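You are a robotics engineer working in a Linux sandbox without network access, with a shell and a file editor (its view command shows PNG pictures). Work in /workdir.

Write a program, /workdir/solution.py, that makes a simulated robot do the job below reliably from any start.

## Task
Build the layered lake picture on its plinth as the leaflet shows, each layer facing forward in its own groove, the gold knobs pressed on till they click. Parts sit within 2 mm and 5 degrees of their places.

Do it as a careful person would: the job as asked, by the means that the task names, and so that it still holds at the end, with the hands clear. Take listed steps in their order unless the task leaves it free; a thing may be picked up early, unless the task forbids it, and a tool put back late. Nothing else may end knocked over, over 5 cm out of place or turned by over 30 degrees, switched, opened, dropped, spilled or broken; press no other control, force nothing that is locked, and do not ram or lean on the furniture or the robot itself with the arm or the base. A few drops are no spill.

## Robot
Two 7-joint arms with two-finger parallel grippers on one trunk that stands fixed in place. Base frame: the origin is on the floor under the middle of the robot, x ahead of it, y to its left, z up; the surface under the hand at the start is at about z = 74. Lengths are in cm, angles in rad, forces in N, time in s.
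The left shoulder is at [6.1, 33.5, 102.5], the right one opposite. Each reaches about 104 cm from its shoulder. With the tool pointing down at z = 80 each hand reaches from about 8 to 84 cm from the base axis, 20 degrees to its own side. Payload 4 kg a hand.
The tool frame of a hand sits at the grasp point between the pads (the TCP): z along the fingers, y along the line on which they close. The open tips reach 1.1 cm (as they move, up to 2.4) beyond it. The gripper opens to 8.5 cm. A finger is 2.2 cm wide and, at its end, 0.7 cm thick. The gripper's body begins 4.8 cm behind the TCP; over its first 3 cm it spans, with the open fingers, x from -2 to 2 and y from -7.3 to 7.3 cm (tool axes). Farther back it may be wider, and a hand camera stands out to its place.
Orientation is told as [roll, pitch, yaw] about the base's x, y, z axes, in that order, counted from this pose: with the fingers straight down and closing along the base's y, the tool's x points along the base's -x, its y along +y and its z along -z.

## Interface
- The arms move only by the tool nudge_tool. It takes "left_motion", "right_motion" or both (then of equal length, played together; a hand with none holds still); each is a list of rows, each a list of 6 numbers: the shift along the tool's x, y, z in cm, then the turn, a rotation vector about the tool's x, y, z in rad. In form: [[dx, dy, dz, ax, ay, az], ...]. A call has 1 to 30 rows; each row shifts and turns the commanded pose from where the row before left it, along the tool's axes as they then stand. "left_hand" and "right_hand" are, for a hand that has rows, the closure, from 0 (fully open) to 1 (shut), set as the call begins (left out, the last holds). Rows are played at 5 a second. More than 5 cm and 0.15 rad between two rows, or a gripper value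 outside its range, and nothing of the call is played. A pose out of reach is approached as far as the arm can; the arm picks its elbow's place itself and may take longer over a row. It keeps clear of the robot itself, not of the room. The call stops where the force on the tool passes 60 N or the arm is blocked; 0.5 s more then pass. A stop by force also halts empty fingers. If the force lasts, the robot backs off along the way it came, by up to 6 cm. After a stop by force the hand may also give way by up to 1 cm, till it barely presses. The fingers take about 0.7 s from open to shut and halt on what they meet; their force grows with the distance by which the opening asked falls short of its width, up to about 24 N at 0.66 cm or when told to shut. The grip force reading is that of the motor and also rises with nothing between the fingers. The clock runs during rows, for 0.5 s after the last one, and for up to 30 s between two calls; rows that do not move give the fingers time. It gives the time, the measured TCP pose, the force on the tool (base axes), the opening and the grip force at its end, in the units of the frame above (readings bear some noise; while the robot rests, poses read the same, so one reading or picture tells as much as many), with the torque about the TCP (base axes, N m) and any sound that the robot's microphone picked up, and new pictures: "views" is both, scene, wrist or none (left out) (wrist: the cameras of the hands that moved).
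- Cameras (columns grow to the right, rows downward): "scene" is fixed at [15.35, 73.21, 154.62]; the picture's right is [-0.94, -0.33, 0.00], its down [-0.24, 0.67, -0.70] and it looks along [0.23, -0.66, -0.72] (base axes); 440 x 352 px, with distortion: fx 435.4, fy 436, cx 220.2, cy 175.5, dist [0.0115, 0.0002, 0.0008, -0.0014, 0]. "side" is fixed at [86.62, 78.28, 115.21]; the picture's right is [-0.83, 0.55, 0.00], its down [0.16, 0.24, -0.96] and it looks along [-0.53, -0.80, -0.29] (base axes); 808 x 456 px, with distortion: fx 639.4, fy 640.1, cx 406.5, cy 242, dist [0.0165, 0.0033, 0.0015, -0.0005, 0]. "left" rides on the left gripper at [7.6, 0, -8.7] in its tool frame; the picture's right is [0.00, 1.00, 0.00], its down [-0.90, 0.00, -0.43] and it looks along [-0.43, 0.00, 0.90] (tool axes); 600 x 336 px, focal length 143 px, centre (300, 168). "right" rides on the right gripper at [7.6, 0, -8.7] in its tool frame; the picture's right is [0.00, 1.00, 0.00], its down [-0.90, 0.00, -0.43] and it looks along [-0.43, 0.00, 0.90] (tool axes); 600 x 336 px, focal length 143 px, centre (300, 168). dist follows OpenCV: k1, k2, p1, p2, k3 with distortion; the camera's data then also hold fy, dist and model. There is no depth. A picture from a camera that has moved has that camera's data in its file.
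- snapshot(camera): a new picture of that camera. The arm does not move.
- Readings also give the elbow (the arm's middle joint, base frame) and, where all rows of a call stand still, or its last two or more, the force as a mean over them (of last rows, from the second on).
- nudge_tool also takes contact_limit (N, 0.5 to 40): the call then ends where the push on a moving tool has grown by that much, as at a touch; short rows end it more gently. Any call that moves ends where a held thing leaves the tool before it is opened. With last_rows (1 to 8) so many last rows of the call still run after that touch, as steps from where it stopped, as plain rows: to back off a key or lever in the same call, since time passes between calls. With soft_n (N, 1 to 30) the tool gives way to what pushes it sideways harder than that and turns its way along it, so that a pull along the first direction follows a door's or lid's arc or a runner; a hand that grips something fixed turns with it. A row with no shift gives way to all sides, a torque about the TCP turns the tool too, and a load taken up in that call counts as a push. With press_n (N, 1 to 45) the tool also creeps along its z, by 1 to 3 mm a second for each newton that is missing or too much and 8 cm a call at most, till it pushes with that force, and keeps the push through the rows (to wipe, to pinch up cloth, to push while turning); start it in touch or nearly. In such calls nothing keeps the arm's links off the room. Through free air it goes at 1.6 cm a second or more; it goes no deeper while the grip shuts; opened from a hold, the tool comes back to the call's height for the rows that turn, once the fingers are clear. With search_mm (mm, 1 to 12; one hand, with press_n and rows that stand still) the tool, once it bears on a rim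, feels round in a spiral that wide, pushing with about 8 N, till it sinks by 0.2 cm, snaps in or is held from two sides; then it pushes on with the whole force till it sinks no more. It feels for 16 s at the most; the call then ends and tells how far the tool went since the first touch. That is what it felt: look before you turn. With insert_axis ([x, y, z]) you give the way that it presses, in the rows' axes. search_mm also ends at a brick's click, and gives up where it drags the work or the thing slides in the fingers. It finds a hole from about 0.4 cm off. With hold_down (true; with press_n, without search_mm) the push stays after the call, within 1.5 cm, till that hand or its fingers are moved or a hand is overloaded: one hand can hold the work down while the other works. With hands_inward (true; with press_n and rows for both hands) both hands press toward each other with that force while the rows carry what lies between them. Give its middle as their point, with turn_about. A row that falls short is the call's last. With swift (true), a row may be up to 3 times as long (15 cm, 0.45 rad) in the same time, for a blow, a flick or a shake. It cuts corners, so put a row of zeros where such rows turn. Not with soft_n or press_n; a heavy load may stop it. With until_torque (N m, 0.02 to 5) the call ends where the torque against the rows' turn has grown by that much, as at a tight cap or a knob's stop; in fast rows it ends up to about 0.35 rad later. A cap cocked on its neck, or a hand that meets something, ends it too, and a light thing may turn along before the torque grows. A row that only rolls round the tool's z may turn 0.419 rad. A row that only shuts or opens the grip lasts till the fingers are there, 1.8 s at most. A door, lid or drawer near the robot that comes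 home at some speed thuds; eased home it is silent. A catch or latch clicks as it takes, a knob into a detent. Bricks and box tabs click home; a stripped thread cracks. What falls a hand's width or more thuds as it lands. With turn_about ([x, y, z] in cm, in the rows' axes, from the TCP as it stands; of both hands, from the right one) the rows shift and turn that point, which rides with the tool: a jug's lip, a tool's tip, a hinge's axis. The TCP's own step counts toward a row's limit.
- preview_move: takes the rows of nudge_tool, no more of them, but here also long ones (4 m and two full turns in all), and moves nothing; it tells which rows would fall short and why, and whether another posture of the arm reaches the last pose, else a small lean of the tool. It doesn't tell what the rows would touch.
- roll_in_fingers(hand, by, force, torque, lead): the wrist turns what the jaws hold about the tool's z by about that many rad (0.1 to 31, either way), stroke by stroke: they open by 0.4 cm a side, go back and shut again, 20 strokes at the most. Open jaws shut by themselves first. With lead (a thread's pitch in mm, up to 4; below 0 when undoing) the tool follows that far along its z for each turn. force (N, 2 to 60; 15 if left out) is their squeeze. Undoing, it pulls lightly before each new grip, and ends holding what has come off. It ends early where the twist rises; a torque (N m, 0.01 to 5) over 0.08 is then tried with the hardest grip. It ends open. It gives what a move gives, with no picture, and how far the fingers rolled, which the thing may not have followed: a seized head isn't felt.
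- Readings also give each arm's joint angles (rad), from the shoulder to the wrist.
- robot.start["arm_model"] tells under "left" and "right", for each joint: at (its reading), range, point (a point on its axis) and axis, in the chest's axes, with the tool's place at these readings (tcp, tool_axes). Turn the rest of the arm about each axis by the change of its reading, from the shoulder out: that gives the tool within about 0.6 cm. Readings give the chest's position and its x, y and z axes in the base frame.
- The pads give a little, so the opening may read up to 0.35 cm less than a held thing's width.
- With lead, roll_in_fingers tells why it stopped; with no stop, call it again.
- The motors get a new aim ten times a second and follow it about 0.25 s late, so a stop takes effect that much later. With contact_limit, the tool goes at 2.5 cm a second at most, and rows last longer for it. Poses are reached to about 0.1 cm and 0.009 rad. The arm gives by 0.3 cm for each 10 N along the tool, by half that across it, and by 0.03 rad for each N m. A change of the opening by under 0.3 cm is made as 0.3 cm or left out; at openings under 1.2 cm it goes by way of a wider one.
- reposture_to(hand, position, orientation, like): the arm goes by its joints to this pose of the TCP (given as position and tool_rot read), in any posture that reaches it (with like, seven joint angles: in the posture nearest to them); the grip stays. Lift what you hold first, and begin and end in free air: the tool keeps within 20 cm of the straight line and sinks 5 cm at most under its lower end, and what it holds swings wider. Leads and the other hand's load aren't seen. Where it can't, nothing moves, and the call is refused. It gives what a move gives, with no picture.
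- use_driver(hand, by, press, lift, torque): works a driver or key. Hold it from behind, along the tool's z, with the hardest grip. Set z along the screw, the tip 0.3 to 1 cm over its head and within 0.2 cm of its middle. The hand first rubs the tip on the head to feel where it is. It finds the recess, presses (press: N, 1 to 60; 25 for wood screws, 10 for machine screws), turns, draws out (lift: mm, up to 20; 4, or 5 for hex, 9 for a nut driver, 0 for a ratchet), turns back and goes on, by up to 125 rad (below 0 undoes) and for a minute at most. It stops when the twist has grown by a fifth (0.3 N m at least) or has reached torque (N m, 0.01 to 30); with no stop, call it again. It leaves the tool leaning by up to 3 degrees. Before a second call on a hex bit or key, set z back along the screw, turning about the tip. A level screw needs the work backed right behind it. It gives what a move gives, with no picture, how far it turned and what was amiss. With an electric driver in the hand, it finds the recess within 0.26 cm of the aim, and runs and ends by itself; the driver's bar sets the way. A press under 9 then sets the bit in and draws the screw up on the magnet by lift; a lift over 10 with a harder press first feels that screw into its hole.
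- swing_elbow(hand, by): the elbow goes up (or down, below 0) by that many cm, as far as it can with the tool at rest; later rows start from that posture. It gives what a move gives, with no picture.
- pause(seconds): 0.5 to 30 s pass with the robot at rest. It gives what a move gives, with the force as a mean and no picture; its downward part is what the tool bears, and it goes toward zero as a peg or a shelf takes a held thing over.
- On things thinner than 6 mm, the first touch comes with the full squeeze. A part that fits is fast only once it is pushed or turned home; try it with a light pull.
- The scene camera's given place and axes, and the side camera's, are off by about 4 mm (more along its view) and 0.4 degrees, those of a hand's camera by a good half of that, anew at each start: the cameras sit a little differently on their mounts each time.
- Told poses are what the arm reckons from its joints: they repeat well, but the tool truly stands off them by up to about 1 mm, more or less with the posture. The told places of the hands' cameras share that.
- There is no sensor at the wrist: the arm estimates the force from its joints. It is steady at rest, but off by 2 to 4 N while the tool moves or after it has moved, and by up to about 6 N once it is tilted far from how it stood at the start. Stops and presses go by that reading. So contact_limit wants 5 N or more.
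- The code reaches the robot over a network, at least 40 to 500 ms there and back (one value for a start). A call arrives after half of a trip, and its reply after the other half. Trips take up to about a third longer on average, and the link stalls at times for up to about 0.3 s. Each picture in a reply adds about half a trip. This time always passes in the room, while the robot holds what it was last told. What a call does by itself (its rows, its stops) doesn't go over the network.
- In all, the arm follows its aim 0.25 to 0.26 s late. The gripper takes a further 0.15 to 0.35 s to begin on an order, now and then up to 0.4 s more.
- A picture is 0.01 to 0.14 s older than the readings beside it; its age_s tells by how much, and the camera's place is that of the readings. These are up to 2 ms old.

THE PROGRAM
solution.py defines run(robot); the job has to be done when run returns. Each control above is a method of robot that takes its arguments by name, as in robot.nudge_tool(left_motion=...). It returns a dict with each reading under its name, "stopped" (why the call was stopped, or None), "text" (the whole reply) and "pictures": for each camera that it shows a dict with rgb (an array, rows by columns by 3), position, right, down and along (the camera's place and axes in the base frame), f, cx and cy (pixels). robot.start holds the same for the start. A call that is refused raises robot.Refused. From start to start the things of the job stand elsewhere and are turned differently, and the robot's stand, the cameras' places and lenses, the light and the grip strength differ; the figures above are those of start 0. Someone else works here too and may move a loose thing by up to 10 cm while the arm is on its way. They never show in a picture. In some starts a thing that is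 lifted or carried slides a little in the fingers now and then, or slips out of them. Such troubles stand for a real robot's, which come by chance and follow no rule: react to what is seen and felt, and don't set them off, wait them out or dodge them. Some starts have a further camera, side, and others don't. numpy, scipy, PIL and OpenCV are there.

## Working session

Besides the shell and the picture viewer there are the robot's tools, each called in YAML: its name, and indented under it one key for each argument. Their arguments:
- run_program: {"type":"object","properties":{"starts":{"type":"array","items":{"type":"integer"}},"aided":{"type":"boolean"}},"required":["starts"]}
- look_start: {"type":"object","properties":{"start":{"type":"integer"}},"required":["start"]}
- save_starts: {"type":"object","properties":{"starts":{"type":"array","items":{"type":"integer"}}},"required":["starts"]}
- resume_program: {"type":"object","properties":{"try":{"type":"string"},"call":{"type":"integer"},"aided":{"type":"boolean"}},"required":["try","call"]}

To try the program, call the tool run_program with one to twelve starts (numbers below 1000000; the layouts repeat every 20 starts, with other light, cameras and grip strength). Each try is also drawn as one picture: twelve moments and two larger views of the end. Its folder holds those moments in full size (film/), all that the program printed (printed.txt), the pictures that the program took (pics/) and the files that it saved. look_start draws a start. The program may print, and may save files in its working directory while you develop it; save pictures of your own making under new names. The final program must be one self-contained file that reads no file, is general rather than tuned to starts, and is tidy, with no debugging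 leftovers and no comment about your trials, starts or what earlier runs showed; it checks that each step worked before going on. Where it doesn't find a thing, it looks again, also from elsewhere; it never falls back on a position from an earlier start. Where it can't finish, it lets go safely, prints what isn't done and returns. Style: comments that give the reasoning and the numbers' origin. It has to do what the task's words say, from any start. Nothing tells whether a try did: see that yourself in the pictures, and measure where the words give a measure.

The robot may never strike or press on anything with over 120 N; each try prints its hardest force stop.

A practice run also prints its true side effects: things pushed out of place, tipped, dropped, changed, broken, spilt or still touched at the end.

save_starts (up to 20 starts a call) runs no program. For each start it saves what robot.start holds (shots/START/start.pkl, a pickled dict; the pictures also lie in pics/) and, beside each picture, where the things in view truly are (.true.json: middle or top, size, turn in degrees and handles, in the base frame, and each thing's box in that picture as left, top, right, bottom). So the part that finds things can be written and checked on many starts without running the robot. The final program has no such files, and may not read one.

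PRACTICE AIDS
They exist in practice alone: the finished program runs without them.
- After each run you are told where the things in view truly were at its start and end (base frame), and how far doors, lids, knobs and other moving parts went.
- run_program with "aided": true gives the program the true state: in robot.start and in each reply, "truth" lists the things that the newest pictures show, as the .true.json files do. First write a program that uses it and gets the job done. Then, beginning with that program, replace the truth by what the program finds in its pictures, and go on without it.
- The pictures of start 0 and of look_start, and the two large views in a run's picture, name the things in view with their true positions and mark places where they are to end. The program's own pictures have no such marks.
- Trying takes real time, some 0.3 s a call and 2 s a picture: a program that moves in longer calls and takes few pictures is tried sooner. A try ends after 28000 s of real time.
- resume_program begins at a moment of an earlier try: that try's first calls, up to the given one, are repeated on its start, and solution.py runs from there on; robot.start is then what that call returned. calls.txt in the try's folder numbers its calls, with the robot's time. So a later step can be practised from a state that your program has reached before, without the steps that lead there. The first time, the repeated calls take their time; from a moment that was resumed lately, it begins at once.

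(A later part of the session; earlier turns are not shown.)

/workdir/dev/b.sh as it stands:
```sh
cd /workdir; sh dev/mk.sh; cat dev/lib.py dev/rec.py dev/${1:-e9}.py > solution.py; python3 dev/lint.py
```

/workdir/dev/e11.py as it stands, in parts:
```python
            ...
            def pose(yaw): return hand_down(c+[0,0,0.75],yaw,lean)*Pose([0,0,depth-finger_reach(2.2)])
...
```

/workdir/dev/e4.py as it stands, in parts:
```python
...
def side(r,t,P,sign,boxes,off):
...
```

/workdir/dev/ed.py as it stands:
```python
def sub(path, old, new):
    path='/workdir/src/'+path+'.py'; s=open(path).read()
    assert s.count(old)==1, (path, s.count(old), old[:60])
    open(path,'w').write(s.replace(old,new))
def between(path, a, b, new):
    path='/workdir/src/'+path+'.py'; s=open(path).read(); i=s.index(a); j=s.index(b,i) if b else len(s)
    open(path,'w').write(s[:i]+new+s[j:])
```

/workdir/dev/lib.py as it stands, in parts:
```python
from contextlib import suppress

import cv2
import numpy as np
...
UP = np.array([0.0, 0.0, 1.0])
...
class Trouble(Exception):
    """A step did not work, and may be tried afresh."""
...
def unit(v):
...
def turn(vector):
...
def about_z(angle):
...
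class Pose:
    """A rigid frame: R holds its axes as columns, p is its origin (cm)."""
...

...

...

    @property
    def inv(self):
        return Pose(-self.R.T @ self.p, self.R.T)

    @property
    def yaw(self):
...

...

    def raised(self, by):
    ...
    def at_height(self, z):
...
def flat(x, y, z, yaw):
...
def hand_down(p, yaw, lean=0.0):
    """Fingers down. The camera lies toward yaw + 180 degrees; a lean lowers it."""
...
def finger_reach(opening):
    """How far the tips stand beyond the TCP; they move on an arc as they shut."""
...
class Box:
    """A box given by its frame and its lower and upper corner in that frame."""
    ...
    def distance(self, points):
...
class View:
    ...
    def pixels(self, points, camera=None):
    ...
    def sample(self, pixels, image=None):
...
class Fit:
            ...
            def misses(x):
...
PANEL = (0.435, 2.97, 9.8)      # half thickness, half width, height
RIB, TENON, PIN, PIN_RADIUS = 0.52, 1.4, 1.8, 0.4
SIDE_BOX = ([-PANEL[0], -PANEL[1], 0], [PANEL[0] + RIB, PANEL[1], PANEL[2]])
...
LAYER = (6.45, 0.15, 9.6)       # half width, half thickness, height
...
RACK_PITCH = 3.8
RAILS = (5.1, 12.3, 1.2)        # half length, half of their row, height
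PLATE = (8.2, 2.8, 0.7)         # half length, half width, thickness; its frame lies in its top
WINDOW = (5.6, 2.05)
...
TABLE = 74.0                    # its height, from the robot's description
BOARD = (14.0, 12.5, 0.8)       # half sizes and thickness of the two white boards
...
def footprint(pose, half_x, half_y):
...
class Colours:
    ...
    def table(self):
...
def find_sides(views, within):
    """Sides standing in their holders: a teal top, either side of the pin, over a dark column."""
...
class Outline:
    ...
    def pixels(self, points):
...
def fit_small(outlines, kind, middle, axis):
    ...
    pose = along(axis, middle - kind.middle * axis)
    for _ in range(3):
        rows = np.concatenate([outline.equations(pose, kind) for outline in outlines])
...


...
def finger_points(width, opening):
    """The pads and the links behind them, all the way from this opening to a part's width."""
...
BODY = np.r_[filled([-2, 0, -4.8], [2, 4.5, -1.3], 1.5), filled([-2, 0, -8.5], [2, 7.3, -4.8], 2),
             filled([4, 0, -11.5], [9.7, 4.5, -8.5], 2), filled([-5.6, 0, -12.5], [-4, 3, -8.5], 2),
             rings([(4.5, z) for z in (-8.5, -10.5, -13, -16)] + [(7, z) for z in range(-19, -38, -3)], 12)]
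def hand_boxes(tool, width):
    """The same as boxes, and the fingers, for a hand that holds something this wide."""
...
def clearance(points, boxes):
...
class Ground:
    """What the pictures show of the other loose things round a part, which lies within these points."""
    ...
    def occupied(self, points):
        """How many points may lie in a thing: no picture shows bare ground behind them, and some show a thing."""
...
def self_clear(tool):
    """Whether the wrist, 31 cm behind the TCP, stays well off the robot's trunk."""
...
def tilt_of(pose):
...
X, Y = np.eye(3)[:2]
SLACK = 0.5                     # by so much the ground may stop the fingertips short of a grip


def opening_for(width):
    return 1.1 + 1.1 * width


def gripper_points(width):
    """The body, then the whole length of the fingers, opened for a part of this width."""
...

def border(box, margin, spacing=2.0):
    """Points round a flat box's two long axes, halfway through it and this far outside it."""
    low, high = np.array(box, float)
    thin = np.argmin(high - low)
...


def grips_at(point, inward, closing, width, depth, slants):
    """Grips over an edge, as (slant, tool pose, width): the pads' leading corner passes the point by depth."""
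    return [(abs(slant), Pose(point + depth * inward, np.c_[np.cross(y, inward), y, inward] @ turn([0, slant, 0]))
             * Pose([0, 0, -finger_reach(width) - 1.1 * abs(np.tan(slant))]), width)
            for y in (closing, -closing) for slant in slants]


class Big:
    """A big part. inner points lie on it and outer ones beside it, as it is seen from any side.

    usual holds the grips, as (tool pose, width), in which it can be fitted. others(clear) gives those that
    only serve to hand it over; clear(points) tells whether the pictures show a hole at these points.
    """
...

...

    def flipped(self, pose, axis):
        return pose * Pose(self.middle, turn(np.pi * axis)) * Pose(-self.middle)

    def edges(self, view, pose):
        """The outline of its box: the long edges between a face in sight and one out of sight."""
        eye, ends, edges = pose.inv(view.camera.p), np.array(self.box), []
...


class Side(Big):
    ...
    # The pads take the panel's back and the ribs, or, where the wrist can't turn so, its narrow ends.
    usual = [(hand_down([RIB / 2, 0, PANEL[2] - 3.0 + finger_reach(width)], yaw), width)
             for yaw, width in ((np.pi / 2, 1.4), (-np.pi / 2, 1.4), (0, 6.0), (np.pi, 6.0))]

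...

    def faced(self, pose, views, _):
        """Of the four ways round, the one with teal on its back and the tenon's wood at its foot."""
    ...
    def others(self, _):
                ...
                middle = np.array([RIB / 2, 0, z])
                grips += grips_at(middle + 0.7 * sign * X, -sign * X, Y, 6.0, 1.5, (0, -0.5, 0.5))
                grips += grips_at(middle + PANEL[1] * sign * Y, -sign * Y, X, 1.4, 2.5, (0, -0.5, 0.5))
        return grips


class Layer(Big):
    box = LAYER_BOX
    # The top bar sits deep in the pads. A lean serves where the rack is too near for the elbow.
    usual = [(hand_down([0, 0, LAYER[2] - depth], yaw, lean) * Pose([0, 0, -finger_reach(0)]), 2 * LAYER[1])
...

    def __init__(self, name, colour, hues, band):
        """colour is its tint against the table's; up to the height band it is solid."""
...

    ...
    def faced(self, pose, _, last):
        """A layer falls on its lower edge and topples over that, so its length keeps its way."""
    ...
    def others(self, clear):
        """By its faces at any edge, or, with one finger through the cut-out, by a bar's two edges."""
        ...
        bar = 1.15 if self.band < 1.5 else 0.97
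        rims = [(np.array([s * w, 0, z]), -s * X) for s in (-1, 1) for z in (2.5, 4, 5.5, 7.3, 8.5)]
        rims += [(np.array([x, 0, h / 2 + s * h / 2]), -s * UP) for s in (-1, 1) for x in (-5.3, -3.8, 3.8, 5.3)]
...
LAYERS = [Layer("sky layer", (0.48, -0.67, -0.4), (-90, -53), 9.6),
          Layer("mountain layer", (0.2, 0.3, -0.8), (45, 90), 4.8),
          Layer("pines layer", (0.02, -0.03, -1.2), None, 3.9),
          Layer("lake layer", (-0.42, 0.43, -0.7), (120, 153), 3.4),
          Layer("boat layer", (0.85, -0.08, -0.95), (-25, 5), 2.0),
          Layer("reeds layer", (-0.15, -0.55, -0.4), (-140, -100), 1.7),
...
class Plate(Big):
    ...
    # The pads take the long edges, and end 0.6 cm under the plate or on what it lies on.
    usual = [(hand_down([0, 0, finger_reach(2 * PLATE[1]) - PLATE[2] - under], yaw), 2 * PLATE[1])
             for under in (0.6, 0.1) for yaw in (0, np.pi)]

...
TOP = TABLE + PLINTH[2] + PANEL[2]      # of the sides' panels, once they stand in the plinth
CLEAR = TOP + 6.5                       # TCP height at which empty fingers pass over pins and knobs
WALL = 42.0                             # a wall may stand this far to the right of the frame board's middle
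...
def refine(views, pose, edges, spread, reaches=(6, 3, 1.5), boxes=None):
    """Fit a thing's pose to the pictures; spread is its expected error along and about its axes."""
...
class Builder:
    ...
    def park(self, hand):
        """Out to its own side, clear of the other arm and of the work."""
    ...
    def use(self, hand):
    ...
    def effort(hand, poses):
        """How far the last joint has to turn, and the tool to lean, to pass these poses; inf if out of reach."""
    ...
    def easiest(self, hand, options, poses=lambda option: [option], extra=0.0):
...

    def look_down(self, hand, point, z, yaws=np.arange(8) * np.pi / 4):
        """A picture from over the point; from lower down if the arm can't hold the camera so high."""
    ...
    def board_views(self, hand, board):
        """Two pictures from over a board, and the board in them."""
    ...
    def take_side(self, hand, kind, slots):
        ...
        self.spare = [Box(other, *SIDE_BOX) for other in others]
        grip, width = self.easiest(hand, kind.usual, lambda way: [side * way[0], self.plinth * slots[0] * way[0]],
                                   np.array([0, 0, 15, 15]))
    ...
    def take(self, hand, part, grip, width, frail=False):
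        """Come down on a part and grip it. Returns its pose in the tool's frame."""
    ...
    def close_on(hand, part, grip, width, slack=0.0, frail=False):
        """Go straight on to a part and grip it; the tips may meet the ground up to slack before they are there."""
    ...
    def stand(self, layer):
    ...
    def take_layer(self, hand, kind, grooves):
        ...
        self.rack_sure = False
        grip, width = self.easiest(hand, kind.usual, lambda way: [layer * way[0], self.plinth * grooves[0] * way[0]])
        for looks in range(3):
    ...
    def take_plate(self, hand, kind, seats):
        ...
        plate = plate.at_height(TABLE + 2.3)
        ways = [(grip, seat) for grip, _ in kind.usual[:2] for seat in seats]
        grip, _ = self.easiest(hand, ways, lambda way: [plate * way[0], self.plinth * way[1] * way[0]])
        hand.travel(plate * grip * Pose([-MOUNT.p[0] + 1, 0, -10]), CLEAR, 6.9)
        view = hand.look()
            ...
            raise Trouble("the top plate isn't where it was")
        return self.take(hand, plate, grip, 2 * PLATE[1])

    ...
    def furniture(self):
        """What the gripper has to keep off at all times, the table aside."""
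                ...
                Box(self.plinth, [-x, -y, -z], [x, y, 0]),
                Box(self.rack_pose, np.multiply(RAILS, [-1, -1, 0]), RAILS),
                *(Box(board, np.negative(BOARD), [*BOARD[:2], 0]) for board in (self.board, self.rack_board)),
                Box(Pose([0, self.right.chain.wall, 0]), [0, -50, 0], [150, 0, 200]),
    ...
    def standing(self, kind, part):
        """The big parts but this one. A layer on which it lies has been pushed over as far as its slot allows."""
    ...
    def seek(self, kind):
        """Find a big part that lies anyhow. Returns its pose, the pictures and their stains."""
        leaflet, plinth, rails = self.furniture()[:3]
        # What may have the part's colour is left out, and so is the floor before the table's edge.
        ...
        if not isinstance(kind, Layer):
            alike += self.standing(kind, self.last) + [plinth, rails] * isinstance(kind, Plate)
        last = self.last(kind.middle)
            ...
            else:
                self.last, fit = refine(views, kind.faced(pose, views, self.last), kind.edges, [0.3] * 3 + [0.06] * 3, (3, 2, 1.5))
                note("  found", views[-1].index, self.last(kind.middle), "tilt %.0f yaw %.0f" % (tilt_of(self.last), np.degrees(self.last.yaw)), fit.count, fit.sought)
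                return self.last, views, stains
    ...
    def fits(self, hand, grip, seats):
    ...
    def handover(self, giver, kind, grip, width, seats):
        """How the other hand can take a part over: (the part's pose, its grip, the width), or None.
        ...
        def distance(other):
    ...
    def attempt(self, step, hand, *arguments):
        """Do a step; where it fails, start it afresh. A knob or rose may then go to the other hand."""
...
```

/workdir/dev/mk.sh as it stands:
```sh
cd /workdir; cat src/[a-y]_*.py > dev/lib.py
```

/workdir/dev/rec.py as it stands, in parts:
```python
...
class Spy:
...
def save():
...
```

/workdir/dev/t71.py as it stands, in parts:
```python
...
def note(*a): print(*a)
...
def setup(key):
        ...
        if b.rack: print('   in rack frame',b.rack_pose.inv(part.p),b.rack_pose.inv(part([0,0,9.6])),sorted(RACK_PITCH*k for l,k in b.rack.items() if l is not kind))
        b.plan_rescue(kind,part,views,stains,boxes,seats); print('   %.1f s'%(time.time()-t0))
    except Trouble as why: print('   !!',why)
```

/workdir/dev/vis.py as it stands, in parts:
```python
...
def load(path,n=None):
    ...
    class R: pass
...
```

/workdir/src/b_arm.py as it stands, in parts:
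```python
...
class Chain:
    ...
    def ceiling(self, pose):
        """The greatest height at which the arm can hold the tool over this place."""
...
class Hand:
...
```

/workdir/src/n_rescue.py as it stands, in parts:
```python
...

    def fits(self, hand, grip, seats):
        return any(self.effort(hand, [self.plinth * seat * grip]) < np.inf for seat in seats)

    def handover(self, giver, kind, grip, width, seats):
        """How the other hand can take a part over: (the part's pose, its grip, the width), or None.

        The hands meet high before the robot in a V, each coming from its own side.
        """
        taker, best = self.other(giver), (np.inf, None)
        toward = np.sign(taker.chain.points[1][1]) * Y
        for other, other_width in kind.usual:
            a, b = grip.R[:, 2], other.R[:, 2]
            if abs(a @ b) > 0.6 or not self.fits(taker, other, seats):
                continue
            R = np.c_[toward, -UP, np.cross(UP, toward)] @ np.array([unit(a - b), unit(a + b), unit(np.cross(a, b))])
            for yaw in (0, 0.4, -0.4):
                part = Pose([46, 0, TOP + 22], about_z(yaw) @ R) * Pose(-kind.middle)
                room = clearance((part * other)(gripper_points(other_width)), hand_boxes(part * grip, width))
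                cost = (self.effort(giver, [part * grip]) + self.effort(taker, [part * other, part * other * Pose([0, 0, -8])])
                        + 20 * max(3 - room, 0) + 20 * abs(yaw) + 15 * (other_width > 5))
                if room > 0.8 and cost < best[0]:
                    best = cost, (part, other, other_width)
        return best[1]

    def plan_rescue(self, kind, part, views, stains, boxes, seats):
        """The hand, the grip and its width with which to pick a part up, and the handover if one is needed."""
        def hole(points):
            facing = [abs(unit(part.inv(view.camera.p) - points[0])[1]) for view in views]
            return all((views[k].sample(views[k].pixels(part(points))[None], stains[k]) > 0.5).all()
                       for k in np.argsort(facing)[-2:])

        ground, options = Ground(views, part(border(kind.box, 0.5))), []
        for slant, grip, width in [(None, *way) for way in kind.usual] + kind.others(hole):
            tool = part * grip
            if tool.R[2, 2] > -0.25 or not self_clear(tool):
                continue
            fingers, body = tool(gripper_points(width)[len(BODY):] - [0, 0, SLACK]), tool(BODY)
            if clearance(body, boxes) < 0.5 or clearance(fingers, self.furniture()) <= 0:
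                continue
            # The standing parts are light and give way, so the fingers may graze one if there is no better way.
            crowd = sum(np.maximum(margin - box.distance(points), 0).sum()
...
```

View /workdir/v/a.png

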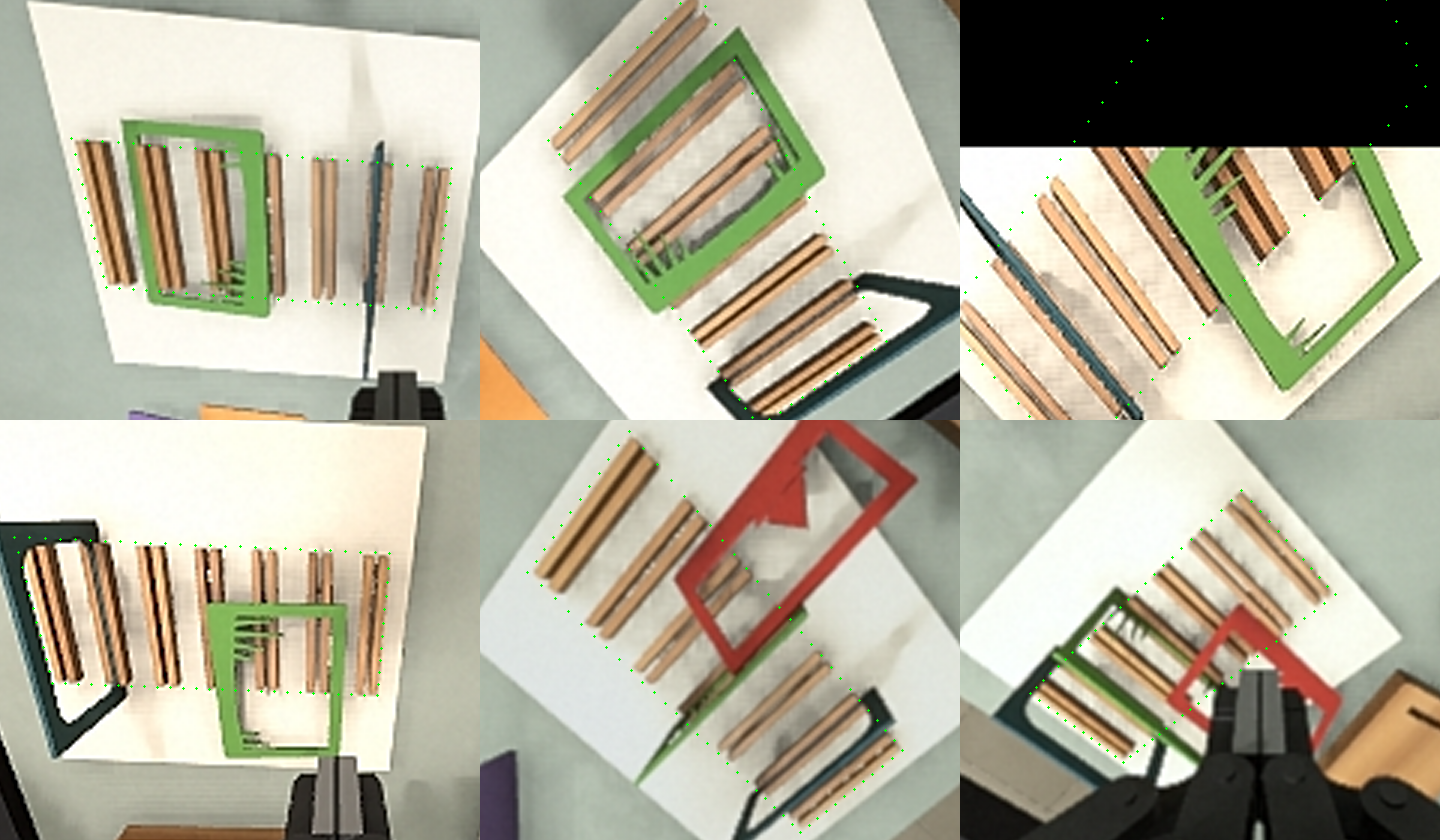

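```bash
cd /workdir; cat > /tmp/e.py <<'EOF'
exec(open('/workdir/dev/ed.py').read())
sub('d_models','RAILS = (5.1, 12.3, 1.2)        # half length, half of their row, height\n','RAILS = ([-5.05, -0.85, 0], [5.05, 0.85, 1.2])      # the pair that makes a slot\n')
between('g_fallen','def grips_at(','class Big:','''def grips_at(point, inward, closing, width, depth, slants):
    """Grips over an edge, as (slant, tool pose, width): the pads' leading corner passes the point by depth."""
    return [(abs(slant), Pose(point + (depth - 1.1 * abs(np.sin(slant))) * inward,
                              np.c_[np.cross(y, inward), y, inward] @ turn([0, slant, 0]))
             * Pose([0, 0, -finger_reach(width)]), width) for y in (closing, -closing) for slant in slants]


''')
sub('g_fallen','Y, 6.0, 1.5,','Y, 6.0, 1.3,')
between('g_fallen','        rims = [(np.array([s * w','        return grips\n\n\n# The leaflet','''        rims = [(np.array([s * w, 0, z]), -s * X) for s in (-1, 1) for z in np.linspace(1.6, 8.5, 13)]
        rims += [(np.array([x, 0, h / 2 + s * h / 2]), -s * UP) for s in (-1, 1) for x in np.linspace(-5.4, 5.4, 9)]
        grips = []
        for point, inward in rims:
            grips += grips_at(point, inward, Y, 2 * t, 2.1, (0, -0.35, 0.35, -0.7, 0.7, -1.0, 1.0))
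            finger = [point + (bar + a) * inward + b * np.cross(inward, Y) for a in (0.5, 1.1) for b in (-1, -0.3, 0.3, 1)]
            if self.band < 8 and clear(np.array(finger)):
                for sign in (-1, 1):
                    grips += grips_at(point + bar / 2 * inward + sign * t * Y, -sign * Y, inward, bar, 2 * t + 0.3, (0, -0.45, 0.45))
''')
sub('n_rescue','''                Box(self.rack_pose, np.multiply(RAILS, [-1, -1, 0]), RAILS),
''','''                *(Box(self.rack_pose * Pose([0, RACK_PITCH * k, 0]), *RAILS) for k in range(-3, 4)),
''')
sub('n_rescue','leaflet, plinth, rails = self.furniture()[:3]','leaflet, *wooden = self.furniture()[:9]')
sub('n_rescue','[plinth, rails] * isinstance','wooden * isinstance')
sub('n_rescue','''                self.last, fit = refine(views, kind.faced(pose, views, self.last), kind.edges, [0.3] * 3 + [0.06] * 3, (3, 2, 1.5))
''','''                pose, fit = refine(views, kind.faced(pose, views, self.last), kind.edges, [0.3] * 3 + [0.06] * 3, (3, 2, 1.5))
                self.last = kind.on_table(pose)
''')
sub('g_fallen','''    def edges(self, view, pose):
        """The outline of its box''','''    def on_table(self, pose):
        """The pose, raised if it was measured to reach into the table."""
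        return pose.raised(max(TABLE + np.ptp(self.box, axis=0).min() / 2 * (tilt_of(pose) > 45) * 0 - pose(self.corners)[:, 2].min(), 0))

    def edges(self, view, pose):
        """The outline of its box''')
sub('g_fallen','TABLE + np.ptp(self.box, axis=0).min() / 2 * (tilt_of(pose) > 45) * 0 - pose(self.corners)','TABLE - pose(self.corners)')
sub('g_fallen','''    def flipped(self''','''    @property
    def corners(self):
        return np.array(list(product(*zip(*self.box))))

    def flipped(self''')
sub('a_head','from contextlib import suppress\n','from contextlib import suppress\nfrom itertools import product\n')
EOF
python3 /tmp/e.py; sh dev/b.sh; python3 dev/t71.py 0 1 2 4 6 7 8 10 15 30 0side 2>&1 | grep -v "sought\|rack frame\|found" | cut -c1-150
cat > dev/t73.py <<'EOF'
__name__='x'
exec(open('/workdir/dev/t71.py').read())
b,kind,seats=setup('6'); part,views,stains=b.seek(kind); print(b.board.p,b.rack_board.p,b.plinth.p)
for sl,g,w in kind.others(lambda p:True)[::7]:
    t=part*g
    if t.R[2,2]<-0.7: print(t.p,t.R[:,2],w,'%.1f'%clearance(t(BODY),b.furniture()+b.standing(kind,part)),[b.effort(h,[t])<1e9 for h in (b.left,b.right)],b.handover(b.left,kind,g,w,seats) is not None,[b.fits(b.right,u[0],seats) for u in kind.usual])
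EOF
python3 dev/t73.py | head -12
```

```text
never used: ['TRUTH', 'os', 'run', 'truth']
== 0 boat layer
  plan cost 19.0 left [5.96 2.19 4.94] [ 0.   -0.9  -0.43] 0.97 tilt 23 True
   2.5 s
== 1 lake layer
  plan cost 23.3 right [ 6.57  0.   10.52] [-0.54  0.   -0.84] 0.3 tilt 34 True
   1.4 s
== 2 lake layer
  plan cost 19.0 left [ 1.04 -0.    9.66] [-0.43  0.   -0.9 ] 0.3 tilt 26 False
   1.0 s
== 4 pines layer
  plan cost 24.8 right [ 6.57  0.   10.52] [-0.54  0.   -0.84] 0.3 tilt 38 True
   0.9 s
== 6 boat layer
   !! the boat layer can't be gripped as it lies
== 7 pines layer
  plan cost 35.2 right [ 6.57  0.   10.52] [-0.54  0.   -0.84] 0.3 tilt 39 True
   0.7 s
== 8 boat layer
  plan cost 17.2 left [-5.96  2.19  4.37] [ 0.   -0.9  -0.43] 0.97 tilt 6 True
   2.1 s
== 10 reeds layer
  plan cost 18.3 left [ 5.96 -1.95  3.9 ] [0. 1. 0.] 0.97 tilt 7 True
   1.2 s
== 15 reeds layer
  plan cost 22.8 left [-5.96 -2.19  5.16] [0.   0.9  0.43] 0.97 tilt 20 True
   0.8 s
== 30 mountain layer
  plan cost 24.1 right [ 6.57  0.   10.52] [-0.54  0.   -0.84] 0.3 tilt 37 True
   1.0 s
== 0side side
  plan cost 16.2 right [1.53 0.   1.5 ] [-1.  0.  0.] 6.0 tilt 18 True
   0.3 s
  sought boat layer 4 [54.33 18.81 78.35] tilt 46 cost 0.08
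  sought boat layer 4 [54.35 18.83 78.43] tilt 46 cost 0.08
  found 0 [54.36 18.73 78.13] tilt 44 yaw -91 363 365
[ 50.5 -22.5  74.8] [51.7 26.1 74.8] [55.53  3.43 76.4 ]
[55.95 24.66 79.75] [-0.34  0.   -0.94] 0.97 3.2 [np.True_, False] False [True, True, True, False]
[55.55 24.67 80.16] [-0.34  0.   -0.94] 0.97 2.9 [np.True_, False] False [True, True, True, False]
[53.13 24.73 82.62] [-0.34  0.   -0.94] 0.97 0.7 [np.True_, False] False [True, True, True, False]
[52.73 24.74 83.04] [-0.34  0.   -0.94] 0.97 0.6 [np.True_, False] False [True, True, True, False]
[56.9  12.71 78.55] [-0.34  0.   -0.94] 0.97 0.0 [np.True_, False] True [True, True, True, False]
[56.1  12.73 79.37] [-0.34  0.   -0.94] 0.97 0.2 [np.True_, False] True [True, True, True, False]
[54.08 12.78 81.43] [-0.34  0.   -0.94] 0.97 1.4 [np.True_, False] True [True, True, True, False]
[53.28 12.8  82.25] [-0.34  0.   -0.94] 0.97 1.3 [np.True_, False] True [True, True, True, False]
```

```bash
cd /workdir; cat > dev/t73.py <<'EOF'
__name__='x'
exec(open('/workdir/dev/t71.py').read())
b,kind,seats=setup('6'); part,views,stains=b.seek(kind); boxes=b.furniture()+b.standing(kind,part)
n=0
for sl,g,w in kind.others(lambda p:True):
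    t=part*g
    if t.R[2,2]<-0.5 and t.p[1]>24 and 4<g.p[2]<5.5 and w>0.5:
        print(g.p,t.R[:,2],'body %.1f fing %.2f'%(clearance(t(BODY),boxes),clearance(t(gripper_points(w)[len(BODY):]-[0,0,.5]),b.furniture())),[b.effort(b.left,[p])<1e9 for p in (t,t*Pose([0,0,-8]),t.at_height(CLEAR+8))],b.handover(b.left,kind,g,w,seats) is not None); n+=1
        if n>7: break
for v,s in zip(views,stains): print(v.sample(v.pixels(part([[-4.6,0,z] for z in range(2,9)]))[None],s), unit(part.inv(v.camera.p)-[0,0,5])[1])
EOF
python3 dev/t73.py | tail -13
```

```text
  found 0 [54.36 18.73 78.13] tilt 44 yaw -91 363 365
[-5.96  2.19  4.37] [-0.34  0.   -0.94] body 3.1 fing 1.24 [np.True_, np.True_, False] True
[-5.96  2.19  4.37] [-0.34  0.   -0.94] body 3.6 fing 1.24 [np.True_, np.True_, False] False
[-5.96  2.19  4.94] [-0.34  0.   -0.94] body 3.2 fing 1.59 [np.True_, np.True_, False] False
[-5.96  2.19  4.94] [-0.34  0.   -0.94] body 3.2 fing 1.59 [np.True_, np.True_, False] False
[-5.96  1.95  4.48] [-0.71  0.01 -0.7 ] body 0.0 fing 1.13 [False, False, False] True
[-5.96  1.95  4.48] [-0.71  0.01 -0.7 ] body 0.0 fing 1.13 [False, False, False] True
[-5.96  1.95  5.05] [-0.71  0.01 -0.7 ] body 0.0 fing 1.54 [False, False, False] True
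[-5.96  1.95  5.05] [-0.71  0.01 -0.7 ] body 0.0 fing 1.54 [False, False, False] True
[[-2.14  1.62  4.55  4.7   5.63  5.28  1.24]] 0.5935602763165433
[[-1.69  2.9   4.94  4.81  4.52  5.12  1.44]] 0.9471671499104357
[[-2.27   nan   nan   nan   nan   nan   nan]] 0.8570774625870786
[[-2.23  1.8   2.74  3.14  4.85  4.66  1.74]] 0.523744632350748
```

```bash
cd /workdir; cat > /tmp/e.py <<'EOF'
exec(open('/workdir/dev/ed.py').read())
between('g_fallen','def grips_at(','class Big:','''class Grip:
    """The tool's pose in a part's frame, the width between the pads, and a cost for what speaks against it."""

    def __init__(self, pose, width, flaw=0.0):
        self.pose, self.width, self.flaw = pose, width, flaw
        self.opening = 1.1 + 1.1 * width

    @property
    def fingers(self):
        """Points through the whole length of the fingers, in the tool's frame."""
        pads = finger_points(self.width, self.opening)
        return np.r_[pads, pads - [0, 0, 1.8]]


def grips_at(point, inward, closing, width, depth, slants):
    """Grips over an edge: the pads' leading corner passes the point by depth."""
    return [Grip(Pose(point + (depth - 1.1 * abs(np.sin(slant))) * inward, np.c_[np.cross(y, inward), y, inward] @ turn([0, slant, 0]))
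                 * Pose([0, 0, -finger_reach(width)]), width, 15 + 4 * abs(slant))
            for y in (closing, -closing) for slant in slants]


''')
between('g_fallen','\n\ndef opening_for','\n\ndef border','')
sub('g_fallen','usual holds the grips, as (tool pose, width), in which it can be fitted. others(clear) gives those that\n    only serve to hand it over; clear(points) tells whether the pictures show a hole at these points.',
 'usual holds the grips in which it can be fitted. others(clear) gives those that only serve to hand\n    it over; clear(points) tells whether the pictures show a hole at these points.')
sub('g_fallen','''[(hand_down([RIB / 2, 0, PANEL[2] - 3.0 + finger_reach(width)], yaw), width)
''','''[Grip(hand_down([RIB / 2, 0, PANEL[2] - 3.0 + finger_reach(width)], yaw), width, 15 * (width > 2))
''')
between('g_fallen','    # The top bar sits deep','    def __init__(self, name','''    # The top bar sits deep in the pads. A lean serves where the rack is too near for the elbow,
    # and a shift toward the camera's side where something is in the way.
    usual = [Grip(hand_down([-shift * np.cos(yaw), 0, LAYER[2] - depth], yaw, lean) * Pose([0, 0, -finger_reach(0)]), 2 * LAYER[1], 4 * shift)
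             for lean, depth, shift in ((0, 2.8, 0), (0.45, 2.1, 0), (0, 2.8, 3.0)) for yaw in (0, np.pi)]

''')
sub('g_fallen','''[(hand_down([0, 0, finger_reach(2 * PLATE[1]) - PLATE[2] - under], yaw), 2 * PLATE[1])
''','''[Grip(hand_down([0, 0, finger_reach(2 * PLATE[1]) - PLATE[2] - under], yaw), 2 * PLATE[1], 1 - under)
''')
between('m_builder','        grip, width = self.easiest(hand, kind.usual, lambda way: [side','        for _ in range(3):','''        grip, width = self.easiest_grip(hand, kind.usual, side, slots)
        end_on = self.easiest(hand, [way.pose for way in kind.usual[:2]], lambda look: [side * look, side * grip])
''')
sub('m_builder','grip, width = self.easiest(hand, kind.usual, lambda way: [layer * way[0], self.plinth * grooves[0] * way[0]])','grip, width = self.easiest_grip(hand, kind.usual[:4], layer, grooves)')
between('m_builder','        ways = [(grip, seat) for grip, _','        hand.travel(plate * grip','''        grip, width = self.easiest_grip(hand, kind.usual[:2], plate, seats)
''')
sub('m_builder','self.take(hand, plate, grip, 2 * PLATE[1])','self.take(hand, plate, grip, width)')
sub('m_builder','''    def look_down(self''','''    def easiest_grip(self, hand, grips, part, seats):
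        """The tool's pose on a part, and the width, of the grip that best suits its place and one of its seats."""
        ways = list(product(grips, seats))
        grip, _ = self.easiest(hand, ways, lambda way: [part * way[0].pose, self.plinth * way[1] * way[0].pose],
                               [grip.flaw for grip, _ in ways])
        return grip.pose, grip.width

    def look_down(self''')
s=open('src/n_rescue.py').read(); s=s[:s.index('    def fits(')]+'''    def fits(self, hand, grip, seats):
        return any(self.effort(hand, [self.plinth * seat * grip.pose]) < np.inf for seat in seats)

    def handover(self, giver, kind, grip, seats):
        """How the other hand can take a part over: (a cost, the part's pose, that hand's grip).

        The hands meet high before the robot in a V, each coming from its own side.
        """
        taker, options = self.other(giver), [(np.inf, None, None)]
        toward = np.sign(taker.chain.points[1][1]) * Y
        for other in kind.usual:
            a, b = grip.pose.R[:, 2], other.pose.R[:, 2]
            room = min(box.distance(other.pose(np.r_[BODY, other.fingers])).min() for box in hand_boxes(grip.pose, grip.width))
            if abs(a @ b) < 0.6 and room > 0.8 and self.fits(taker, other, seats):
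                R = np.c_[toward, -UP, np.cross(UP, toward)] @ np.array([unit(a - b), unit(a + b), unit(np.cross(a, b))])
                for yaw in (0, 0.4, -0.4):
                    part = Pose([46, 0, TOP + 22], about_z(yaw) @ R) * Pose(-kind.middle)
                    effort = self.effort(giver, [part * grip.pose]) + self.effort(taker, [part * other.pose * BACK, part * other.pose])
                    options.append((0.1 * effort + 3 * max(3 - room, 0) + 2 * abs(yaw) + other.flaw, part, other))
        return min(options, key=lambda option: option[0])

    def plan_rescue(self, kind, part, views, stains, boxes, seats):
        """The hand and the grip with which to pick a part up, and the handover if one is needed."""
        def hole(points):           # judged from the two pictures that show them most squarely
            seen = [(abs(unit(part.inv(view.camera.p) - points[0])[1]), view.sample(view.pixels(part(points))[None], pixels).min())
                    for view, pixels in zip(views, stains)]
            return min([away for _, away in sorted(seen) if not np.isnan(away)][-2:], default=0) > 0.5

        ground, furniture, options = Ground(views, part(border(kind.box, 0.5))), self.furniture(), []
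        for grip in kind.usual + kind.others(hole):
            tool = part * grip.pose
            if tool.R[2, 2] > -0.25 or not self_clear(tool):
                continue
            fingers, body = tool(grip.fingers - [0, 0, SLACK]), tool(BODY)
            if clearance(body, boxes) < 0.5 or clearance(fingers, furniture) <= 0:
                continue
            # The standing parts are light and give way, so the fingers may graze one if there is no better way.
            crowd = sum(np.maximum(margin - box.distance(points), 0).sum()
                        for box in boxes for points, margin in ((fingers, 0.35), (body, 1.2)))
            tried = sum(np.linalg.norm(miss.p - tool.p) < 1.5 and miss.R[:, 2] @ tool.R[:, 2] > 0.9 for miss in self.misses)
            options.append((grip.flaw + 10 * crowd + 0.3 * ground.occupied(fingers) + 15 * (1 + tool.R[2, 2]) + 30 * tried, grip))
        best = (np.inf, None)
        for (cost, grip), hand in product(sorted(options, key=lambda option: option[0]), (self.left, self.right)):
            tool = part * grip.pose
            if cost < best[0] and hand.chain.ceiling(tool) > CLEAR:
                cost += 0.1 * self.effort(hand, [tool * BACK, tool])
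                if grip in kind.usual and self.fits(hand, grip, seats):
                    best = min(best, (cost, hand, grip, None), key=lambda way: way[0])
                elif cost < best[0]:
                    more, *handover = self.handover(hand, kind, grip, seats)
                    best = min(best, (cost + more, hand, grip, handover), key=lambda way: way[0])
        if best[1] is None:
            raise Trouble("the %s can't be gripped as it lies" % kind.name)
        note("  plan cost %.1f" % best[0], best[1].side, best[2].pose.p, best[2].pose.R[:, 2], best[2].width, "tilt %.0f" % (180 - tilt_of(part * best[2].pose)), best[3] and kind.usual.index(best[3][1]))
        return best[1:]

    def take_up(self, hand, kind, part, grip, boxes):
        """Measure a big part from nearby, and grip it along the tool's axis. Returns its pose in the tool's frame."""
        views, hull = [], np.r_[BODY, grip.fingers]
        for y in (5, -5, 0):
            way = [part * grip.pose * BACK * Pose([0, share * y, 0]) for share in (1, 0.6, 0.3)]
            if not y or (self.effort(hand, way) < np.inf and all(clearance(pose(hull), boxes) > 1 for pose in way)):
                hand.travel(way[0], 0 if views else CLEAR + 8, grip.opening)
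                views.append(hand.look())
        part, fit = refine(views, part, kind.edges, [0.3] * 3 + [0.04] * 3, (8, 4, 2, 1.5), lambda view: boxes)
        note("  near", len(views), views[-1].index, fit.x[:3], np.degrees(fit.x[3:]), fit.error[:3], fit.count, fit.sought)
        if fit.share < 0.4:
            raise Trouble("the %s isn't where it was" % kind.name)
        hand.move(part * grip.pose * Pose([0, 0, -5]))
        return self.close_on(hand, part, grip.pose, grip.width, SLACK + 0.2)

    def rescue(self, kind, seats):
        """Pick a big part up from wherever it lies. Returns the hand that has it in a usual grip, and how."""
        part, views, stains = self.seek(kind)
        boxes = self.furniture() + self.standing(kind, part)
        hand, grip, handover = self.plan_rescue(kind, part, views, stains, boxes, seats)
        taker = self.other(hand)
        if handover and taker not in self.calibrated:
            self.use(taker)
        self.use(hand)
        self.misses.append(part * grip.pose)
        held = self.take_up(hand, kind, part, grip, boxes)
        hand.safe = CLEAR + 12
        hand.move((hand.aim.raised(3), 0.6))
        if not handover:
            return hand, held
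        hand.travel(handover[0] * held.inv, hand.safe)
        self.parked.discard(taker)
        held = self.take_up(taker, kind, *handover, hand_boxes(hand.aim, grip.width))
        # Should the part not go in, it is laid down before the plinth.
        taker.origin = hand_down([self.plinth.p[0] - 13, self.plinth.p[1], TABLE + 2.5], 0), taker.origin[1]
        taker.safe, self.active = hand.safe, taker
        hand.let_go(grip.opening, 0)
        hand.move((hand.aim * BACK, 2))
        self.park(hand)
        return taker, held
'''
open('src/n_rescue.py','w').write(s)
sub('g_fallen','SLACK = 0.5 ','BACK = Pose([0, 0, -8])         # from a grip to the place from which the hand looks at it\nSLACK = 0.5 ')
EOF
python3 /tmp/e.py; sh dev/b.sh; python3 dev/t71.py 2>&1 | grep -v "sought\|rack frame\|found" | paste - - - | cut -c1-170
```

```text
never used: ['TRUTH', 'os', 'run', 'truth']
== 0 boat layer	  plan cost 27.4 left [5.96 2.19 4.37] [ 0.   -0.9  -0.43] 0.97 tilt 23 2	   1.7 s
== 1 lake layer	  plan cost 13.1 left [3.  0.  9.2] [ 0.  0. -1.] 0.3 tilt 9 None	   0.7 s
== 2 lake layer	  plan cost 15.8 left [3.  0.  9.2] [ 0.  0. -1.] 0.3 tilt 0 None	   0.6 s
== 4 pines layer	  plan cost 27.6 right [ 6.57  0.   10.52] [-0.54  0.   -0.84] 0.3 tilt 38 2	   1.0 s
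== 6 boat layer	  plan cost 23.4 right [3.  0.  9.2] [ 0.  0. -1.] 0.3 tilt 44 None	   1.8 s
== 7 pines layer	  plan cost 38.1 right [ 6.57  0.   10.52] [-0.54  0.   -0.84] 0.3 tilt 39 2	   0.6 s
== 8 boat layer	  plan cost 24.8 left [-5.96  2.19  4.37] [ 0.   -0.9  -0.43] 0.97 tilt 6 3	   3.2 s
== 10 reeds layer	  plan cost 25.2 left [ 5.96 -1.95  3.9 ] [0. 1. 0.] 0.97 tilt 7 2	   6.2 s
== 13 boat layer	  plan cost 24.6 left [-5.96  2.19  4.37] [ 0.   -0.9  -0.43] 0.97 tilt 6 3	   7.4 s
== 15 reeds layer	  plan cost 33.4 left [-5.96 -2.19  5.16] [0.   0.9  0.43] 0.97 tilt 20 2	   1.0 s
== 30 mountain layer	  plan cost 27.0 right [6.57 0.   8.79] [-0.54  0.   -0.84] 0.3 tilt 37 2	   1.1 s
== 0plate top plate	  plan cost 17.3 left [0.   0.   1.16] [ 0.  0. -1.] 5.6 tilt 2 None	   0.0 s
== 0side side	  plan cost 22.6 right [1.53 0.   1.5 ] [-1.  0.  0.] 6.0 tilt 18 1	   1.0 s
== 1plate top plate	  plan cost 25.1 left [ 6.6   3.   -0.35] [ 0. -1.  0.] 0.7 tilt 23 1	   1.6 s
== 2plate top plate	  plan cost 1.3 right [0.   0.   1.16] [ 0.  0. -1.] 5.6 tilt 7 None	   0.0 s
== 2side side	  plan cost 21.8 right [-1.01  0.    1.5 ] [1. 0. 0.] 6.0 tilt 10 0	   1.3 s
== 4plate top plate	  plan cost 32.9 left [ 8.63  1.15 -0.35] [-0.88 -0.48  0.  ] 0.7 tilt 51 1	   1.3 s
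== 4side side	  plan cost 21.6 left [-1.01  0.    1.5 ] [1. 0. 0.] 6.0 tilt 10 1	   1.1 s
== 7plate top plate	  plan cost 0.5 right [0.   0.   0.66] [ 0.  0. -1.] 5.6 tilt 1 None	   0.0 s
== 7side side	  plan cost 21.3 right [0.26 2.86 1.5 ] [ 0. -1.  0.] 1.4 tilt 6 1	   0.6 s
== 8plate top plate	  plan cost 0.6 right [0.   0.   0.66] [ 0.  0. -1.] 5.6 tilt 0 None	   0.0 s
== 8side side	  plan cost 21.9 right [1.53 0.   1.5 ] [-1.  0.  0.] 6.0 tilt 6 1	   0.7 s
== 13plate top plate	  plan cost 0.7 right [0.   0.   0.66] [ 0.  0. -1.] 5.6 tilt 1 None	   0.0 s
== 15plate top plate	  plan cost 33.7 right [-8.63  1.15 -0.35] [ 0.88 -0.48  0.  ] 0.7 tilt 54 1	   0.7 s
```

```bash
cd /workdir; cat > dev/e16.py <<'EOF'

def run(robot):
    robot=Spy(robot); P=lambda d: Pose(d['p'],d['R'])
    # the state of the earlier try whose left or right hand stood where this one starts
    cands=[]
    import glob
    for f in glob.glob('/workdir/runs/02[25]_start*/state.pkl'):
        S=pickle.load(open(f,'rb')); calls=open(f.replace('state.pkl','log.pkl'),'rb'); 
        for s in ([S] if 'name' in S else S.values()):
            cands.append((f,s))
    want=open('/workdir/dev/which.txt').read().split()
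    times={}
    for f,s in cands:
        for line in open(f.replace('state.pkl','calls.txt')):
            w=line.replace(':',' ').split()
            if w and w[0]==str(s['n']): times[(f,s['name'])]=line
    import re
    t=robot.start['time_s']
    f,S=min(cands,key=lambda c: min([abs(float(x)-t) for x in re.findall(r'\d+\.\d+',times.get((c[0],c[1]['name']),''))[:1]] or [1e9]))
    note('state',f,S['name'],t,times.get((f,S['name']),'')[:60])
    b=Builder(robot); b.plinth,b.board,b.rack_board=P(S['plinth']),P(S['board']),P(S['rack_board']); b.leaflet_x=b.board.p[0]+16; b.right.chain.wall=b.board.p[1]-WALL
    for h in (b.left,b.right):
        h.fix=P(S['fix'][h.side]); h.table=S['table'][h.side]; h.bias=S['bias'][h.side]; h.read(robot.start); h.aim=h.pose; h.closure=1-h.width/8.5
    b.calibrated={b.left,b.right}
    try:
        if 'rack' in S:
            kind=[l for l in LAYERS if l.name.startswith(S['name'])][0]; b.rack_pose=P(S['rack_pose']); b.rack={l:S['rack'][l.name.split()[0]] for l in LAYERS[LAYERS.index(kind):]}
            b.parked={b.right}; b.active=b.left; b.rack_sure=True
            b.attempt(b.set_side,b.right); b.attempt(b.set_side,b.right)
            steps=[(b.set_layer,b.left,l) for l in LAYERS[LAYERS.index(kind):][:int(want[0])]]; last=b.stand(kind)
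        else:
            b.rack_pose=b.rack_board*flat(0,0,0,np.pi/2); b.parked={b.left}; last=P(S['last'])
            if S['name']=='side':
                sides=find_sides(b.board_views(b.right,b.board)[0],footprint(b.board,*BOARD[:2])); b.spare=[Box(s,*SIDE_BOX) for s in sides]
                steps=[(b.set_side,b.right)]*2
            else:
                b.attempt(b.set_side,b.right); b.attempt(b.set_side,b.right); steps=[(b.set_plate,b.right)]; b.rack={}
        first=steps[0][0]; flag=[1]
        def fallen(hand,*a):
            if flag: flag.clear(); b.last=last; b.astray=True
            return first(hand,*a)
        fallen.__name__=first.__name__
        b.attempt(fallen,*steps[0][1:])
        for s in steps[1:]: b.attempt(*s)
        print('done')
    except Exception:
        note(traceback.format_exc()[-900:]); print('CRASH',traceback.format_exc()[-200:])
    finally: save()
EOF
echo 2 > dev/which.txt; sh dev/b.sh e16; sed -n '93,95p' runs/022_start0/calls.txt | cut -c1-200; head -3 runs/022_start0/calls.txt | cut -c1-200
```

```text
never used: ['TRUTH', 'build', 'os', 'run', 'truth']
ARGS read 2526
unused in run {'calls'}
93 166.9 s nudge_tool
94 167.9 s nudge_tool
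95 169.3 s swing_elbow
1 1.9 s nudge_tool
2 3.4 s nudge_tool
3 3.5 s snapshot
```

resume_program:
  try: "022_start8"
  call: 90
  aided: true

```text
start 8: the program ran to its end; ended at 977 s after 418 calls; force stops 1, the hardest at 60 N; side effects: none; picture: runs/026_start8/film.png
truly, at the start (base frame, cm): picture plinth middle [52.0, -2.4, 75.2], turned -83.0 degrees; grooved frame side middle [56.5, -21.2, 81.5], turned -90.0 degrees; grooved frame side middle [56.5, -28.2, 81.5], turned -90.0 degrees; window mount middle [39.2, 23.5, 79.6], turned -88.0 degrees; reeds layer middle [46.8, 23.8, 79.6], turned -88.0 degrees; boat layer middle [54.4, 24.0, 79.6], turned -88.0 degrees; lake layer middle [35.4, 23.4, 79.6], turned -88.0 degrees; pines layer middle [58.2, 24.1, 79.6], turned -88.0 degrees; mountain layer middle [43.0, 23.7, 79.6], turned -88.0 degrees; sky layer middle [50.6, 23.9, 79.6], turned -88.0 degrees; open top plate middle [49.0, -36.3, 75.9], turned 0.0 degrees; pegged paper rose middle [47.8, -25.7, 76.1], turned 95.0 degrees; pegged paper rose middle [34.1, -21.6, 75.3], turned -17.0 degrees; gold knob middle [38.0, -10.4, 75.0], turned 126.0 degrees; gold knob middle [36.0, -35.5, 75.8], turned 106.0 degrees; picture layer board middle [46.8, 23.8, 75.0], turned -88.0 degrees
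truly, at the end (base frame, cm): picture plinth middle [52.0, -3.0, 75.2], turned -82.0 degrees; grooved frame side middle [52.5, 3.9, 81.5], turned -82.0 degrees; grooved frame side middle [54.4, -9.4, 81.5], turned 98.0 degrees; window mount middle [39.2, 23.5, 79.6], turned -88.0 degrees; reeds layer middle [46.4, 23.8, 79.6], turned -88.0 degrees; boat layer middle [34.7, 5.2, 74.1], turned 4.0 degrees; lake layer middle [47.2, 61.7, 78.8], turned 86.0 degrees; pines layer middle [41.9, 62.1, 74.1], turned 85.0 degrees; mountain layer middle [50.7, 46.8, 74.1], turned 98.0 degrees; sky layer middle [32.8, 48.4, 74.1], turned 82.0 degrees; open top plate middle [49.0, -36.3, 75.9], turned 0.0 degrees; pegged paper rose middle [47.8, -25.7, 76.1], turned 95.0 degrees; pegged paper rose middle [34.1, -21.6, 75.3], turned -17.0 degrees; gold knob middle [38.0, -10.4, 75.0], turned 126.0 degrees; gold knob middle [36.0, -35.5, 75.8], turned 106.0 degrees; picture layer board middle [46.8, 23.8, 75.0], turned -88.0 degrees
!! set_layer the boat layer doesn't slide in
!! set_layer the boat layer isn't where it was
!! set_layer out of the right hand's reach
!! set_layer the fingers closed to 0.00 cm, not 0.97
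!! set_layer the fingers closed to 0.00 cm, not 0.97
!! set_layer the fingers closed to 0.00 cm, not 0.97
!! set_layer the fingers closed to 0.00 cm, not 0.97
!! set_layer the fingers closed to 0.00 cm, not 0.97
!! set_layer the fingers closed to 0.00 cm, not 0.97
CRASH     b.attempt(fallen,*steps[0][1:])
    ~~~~~~~~~^^^^^^^^^^^^^^^^^^^^^^
  File "solution.py", line 2446, in attempt
    raise GiveUp(reason)
<run_path>.GiveUp: the fingers closed to 0.00 cm, not 0.97
```

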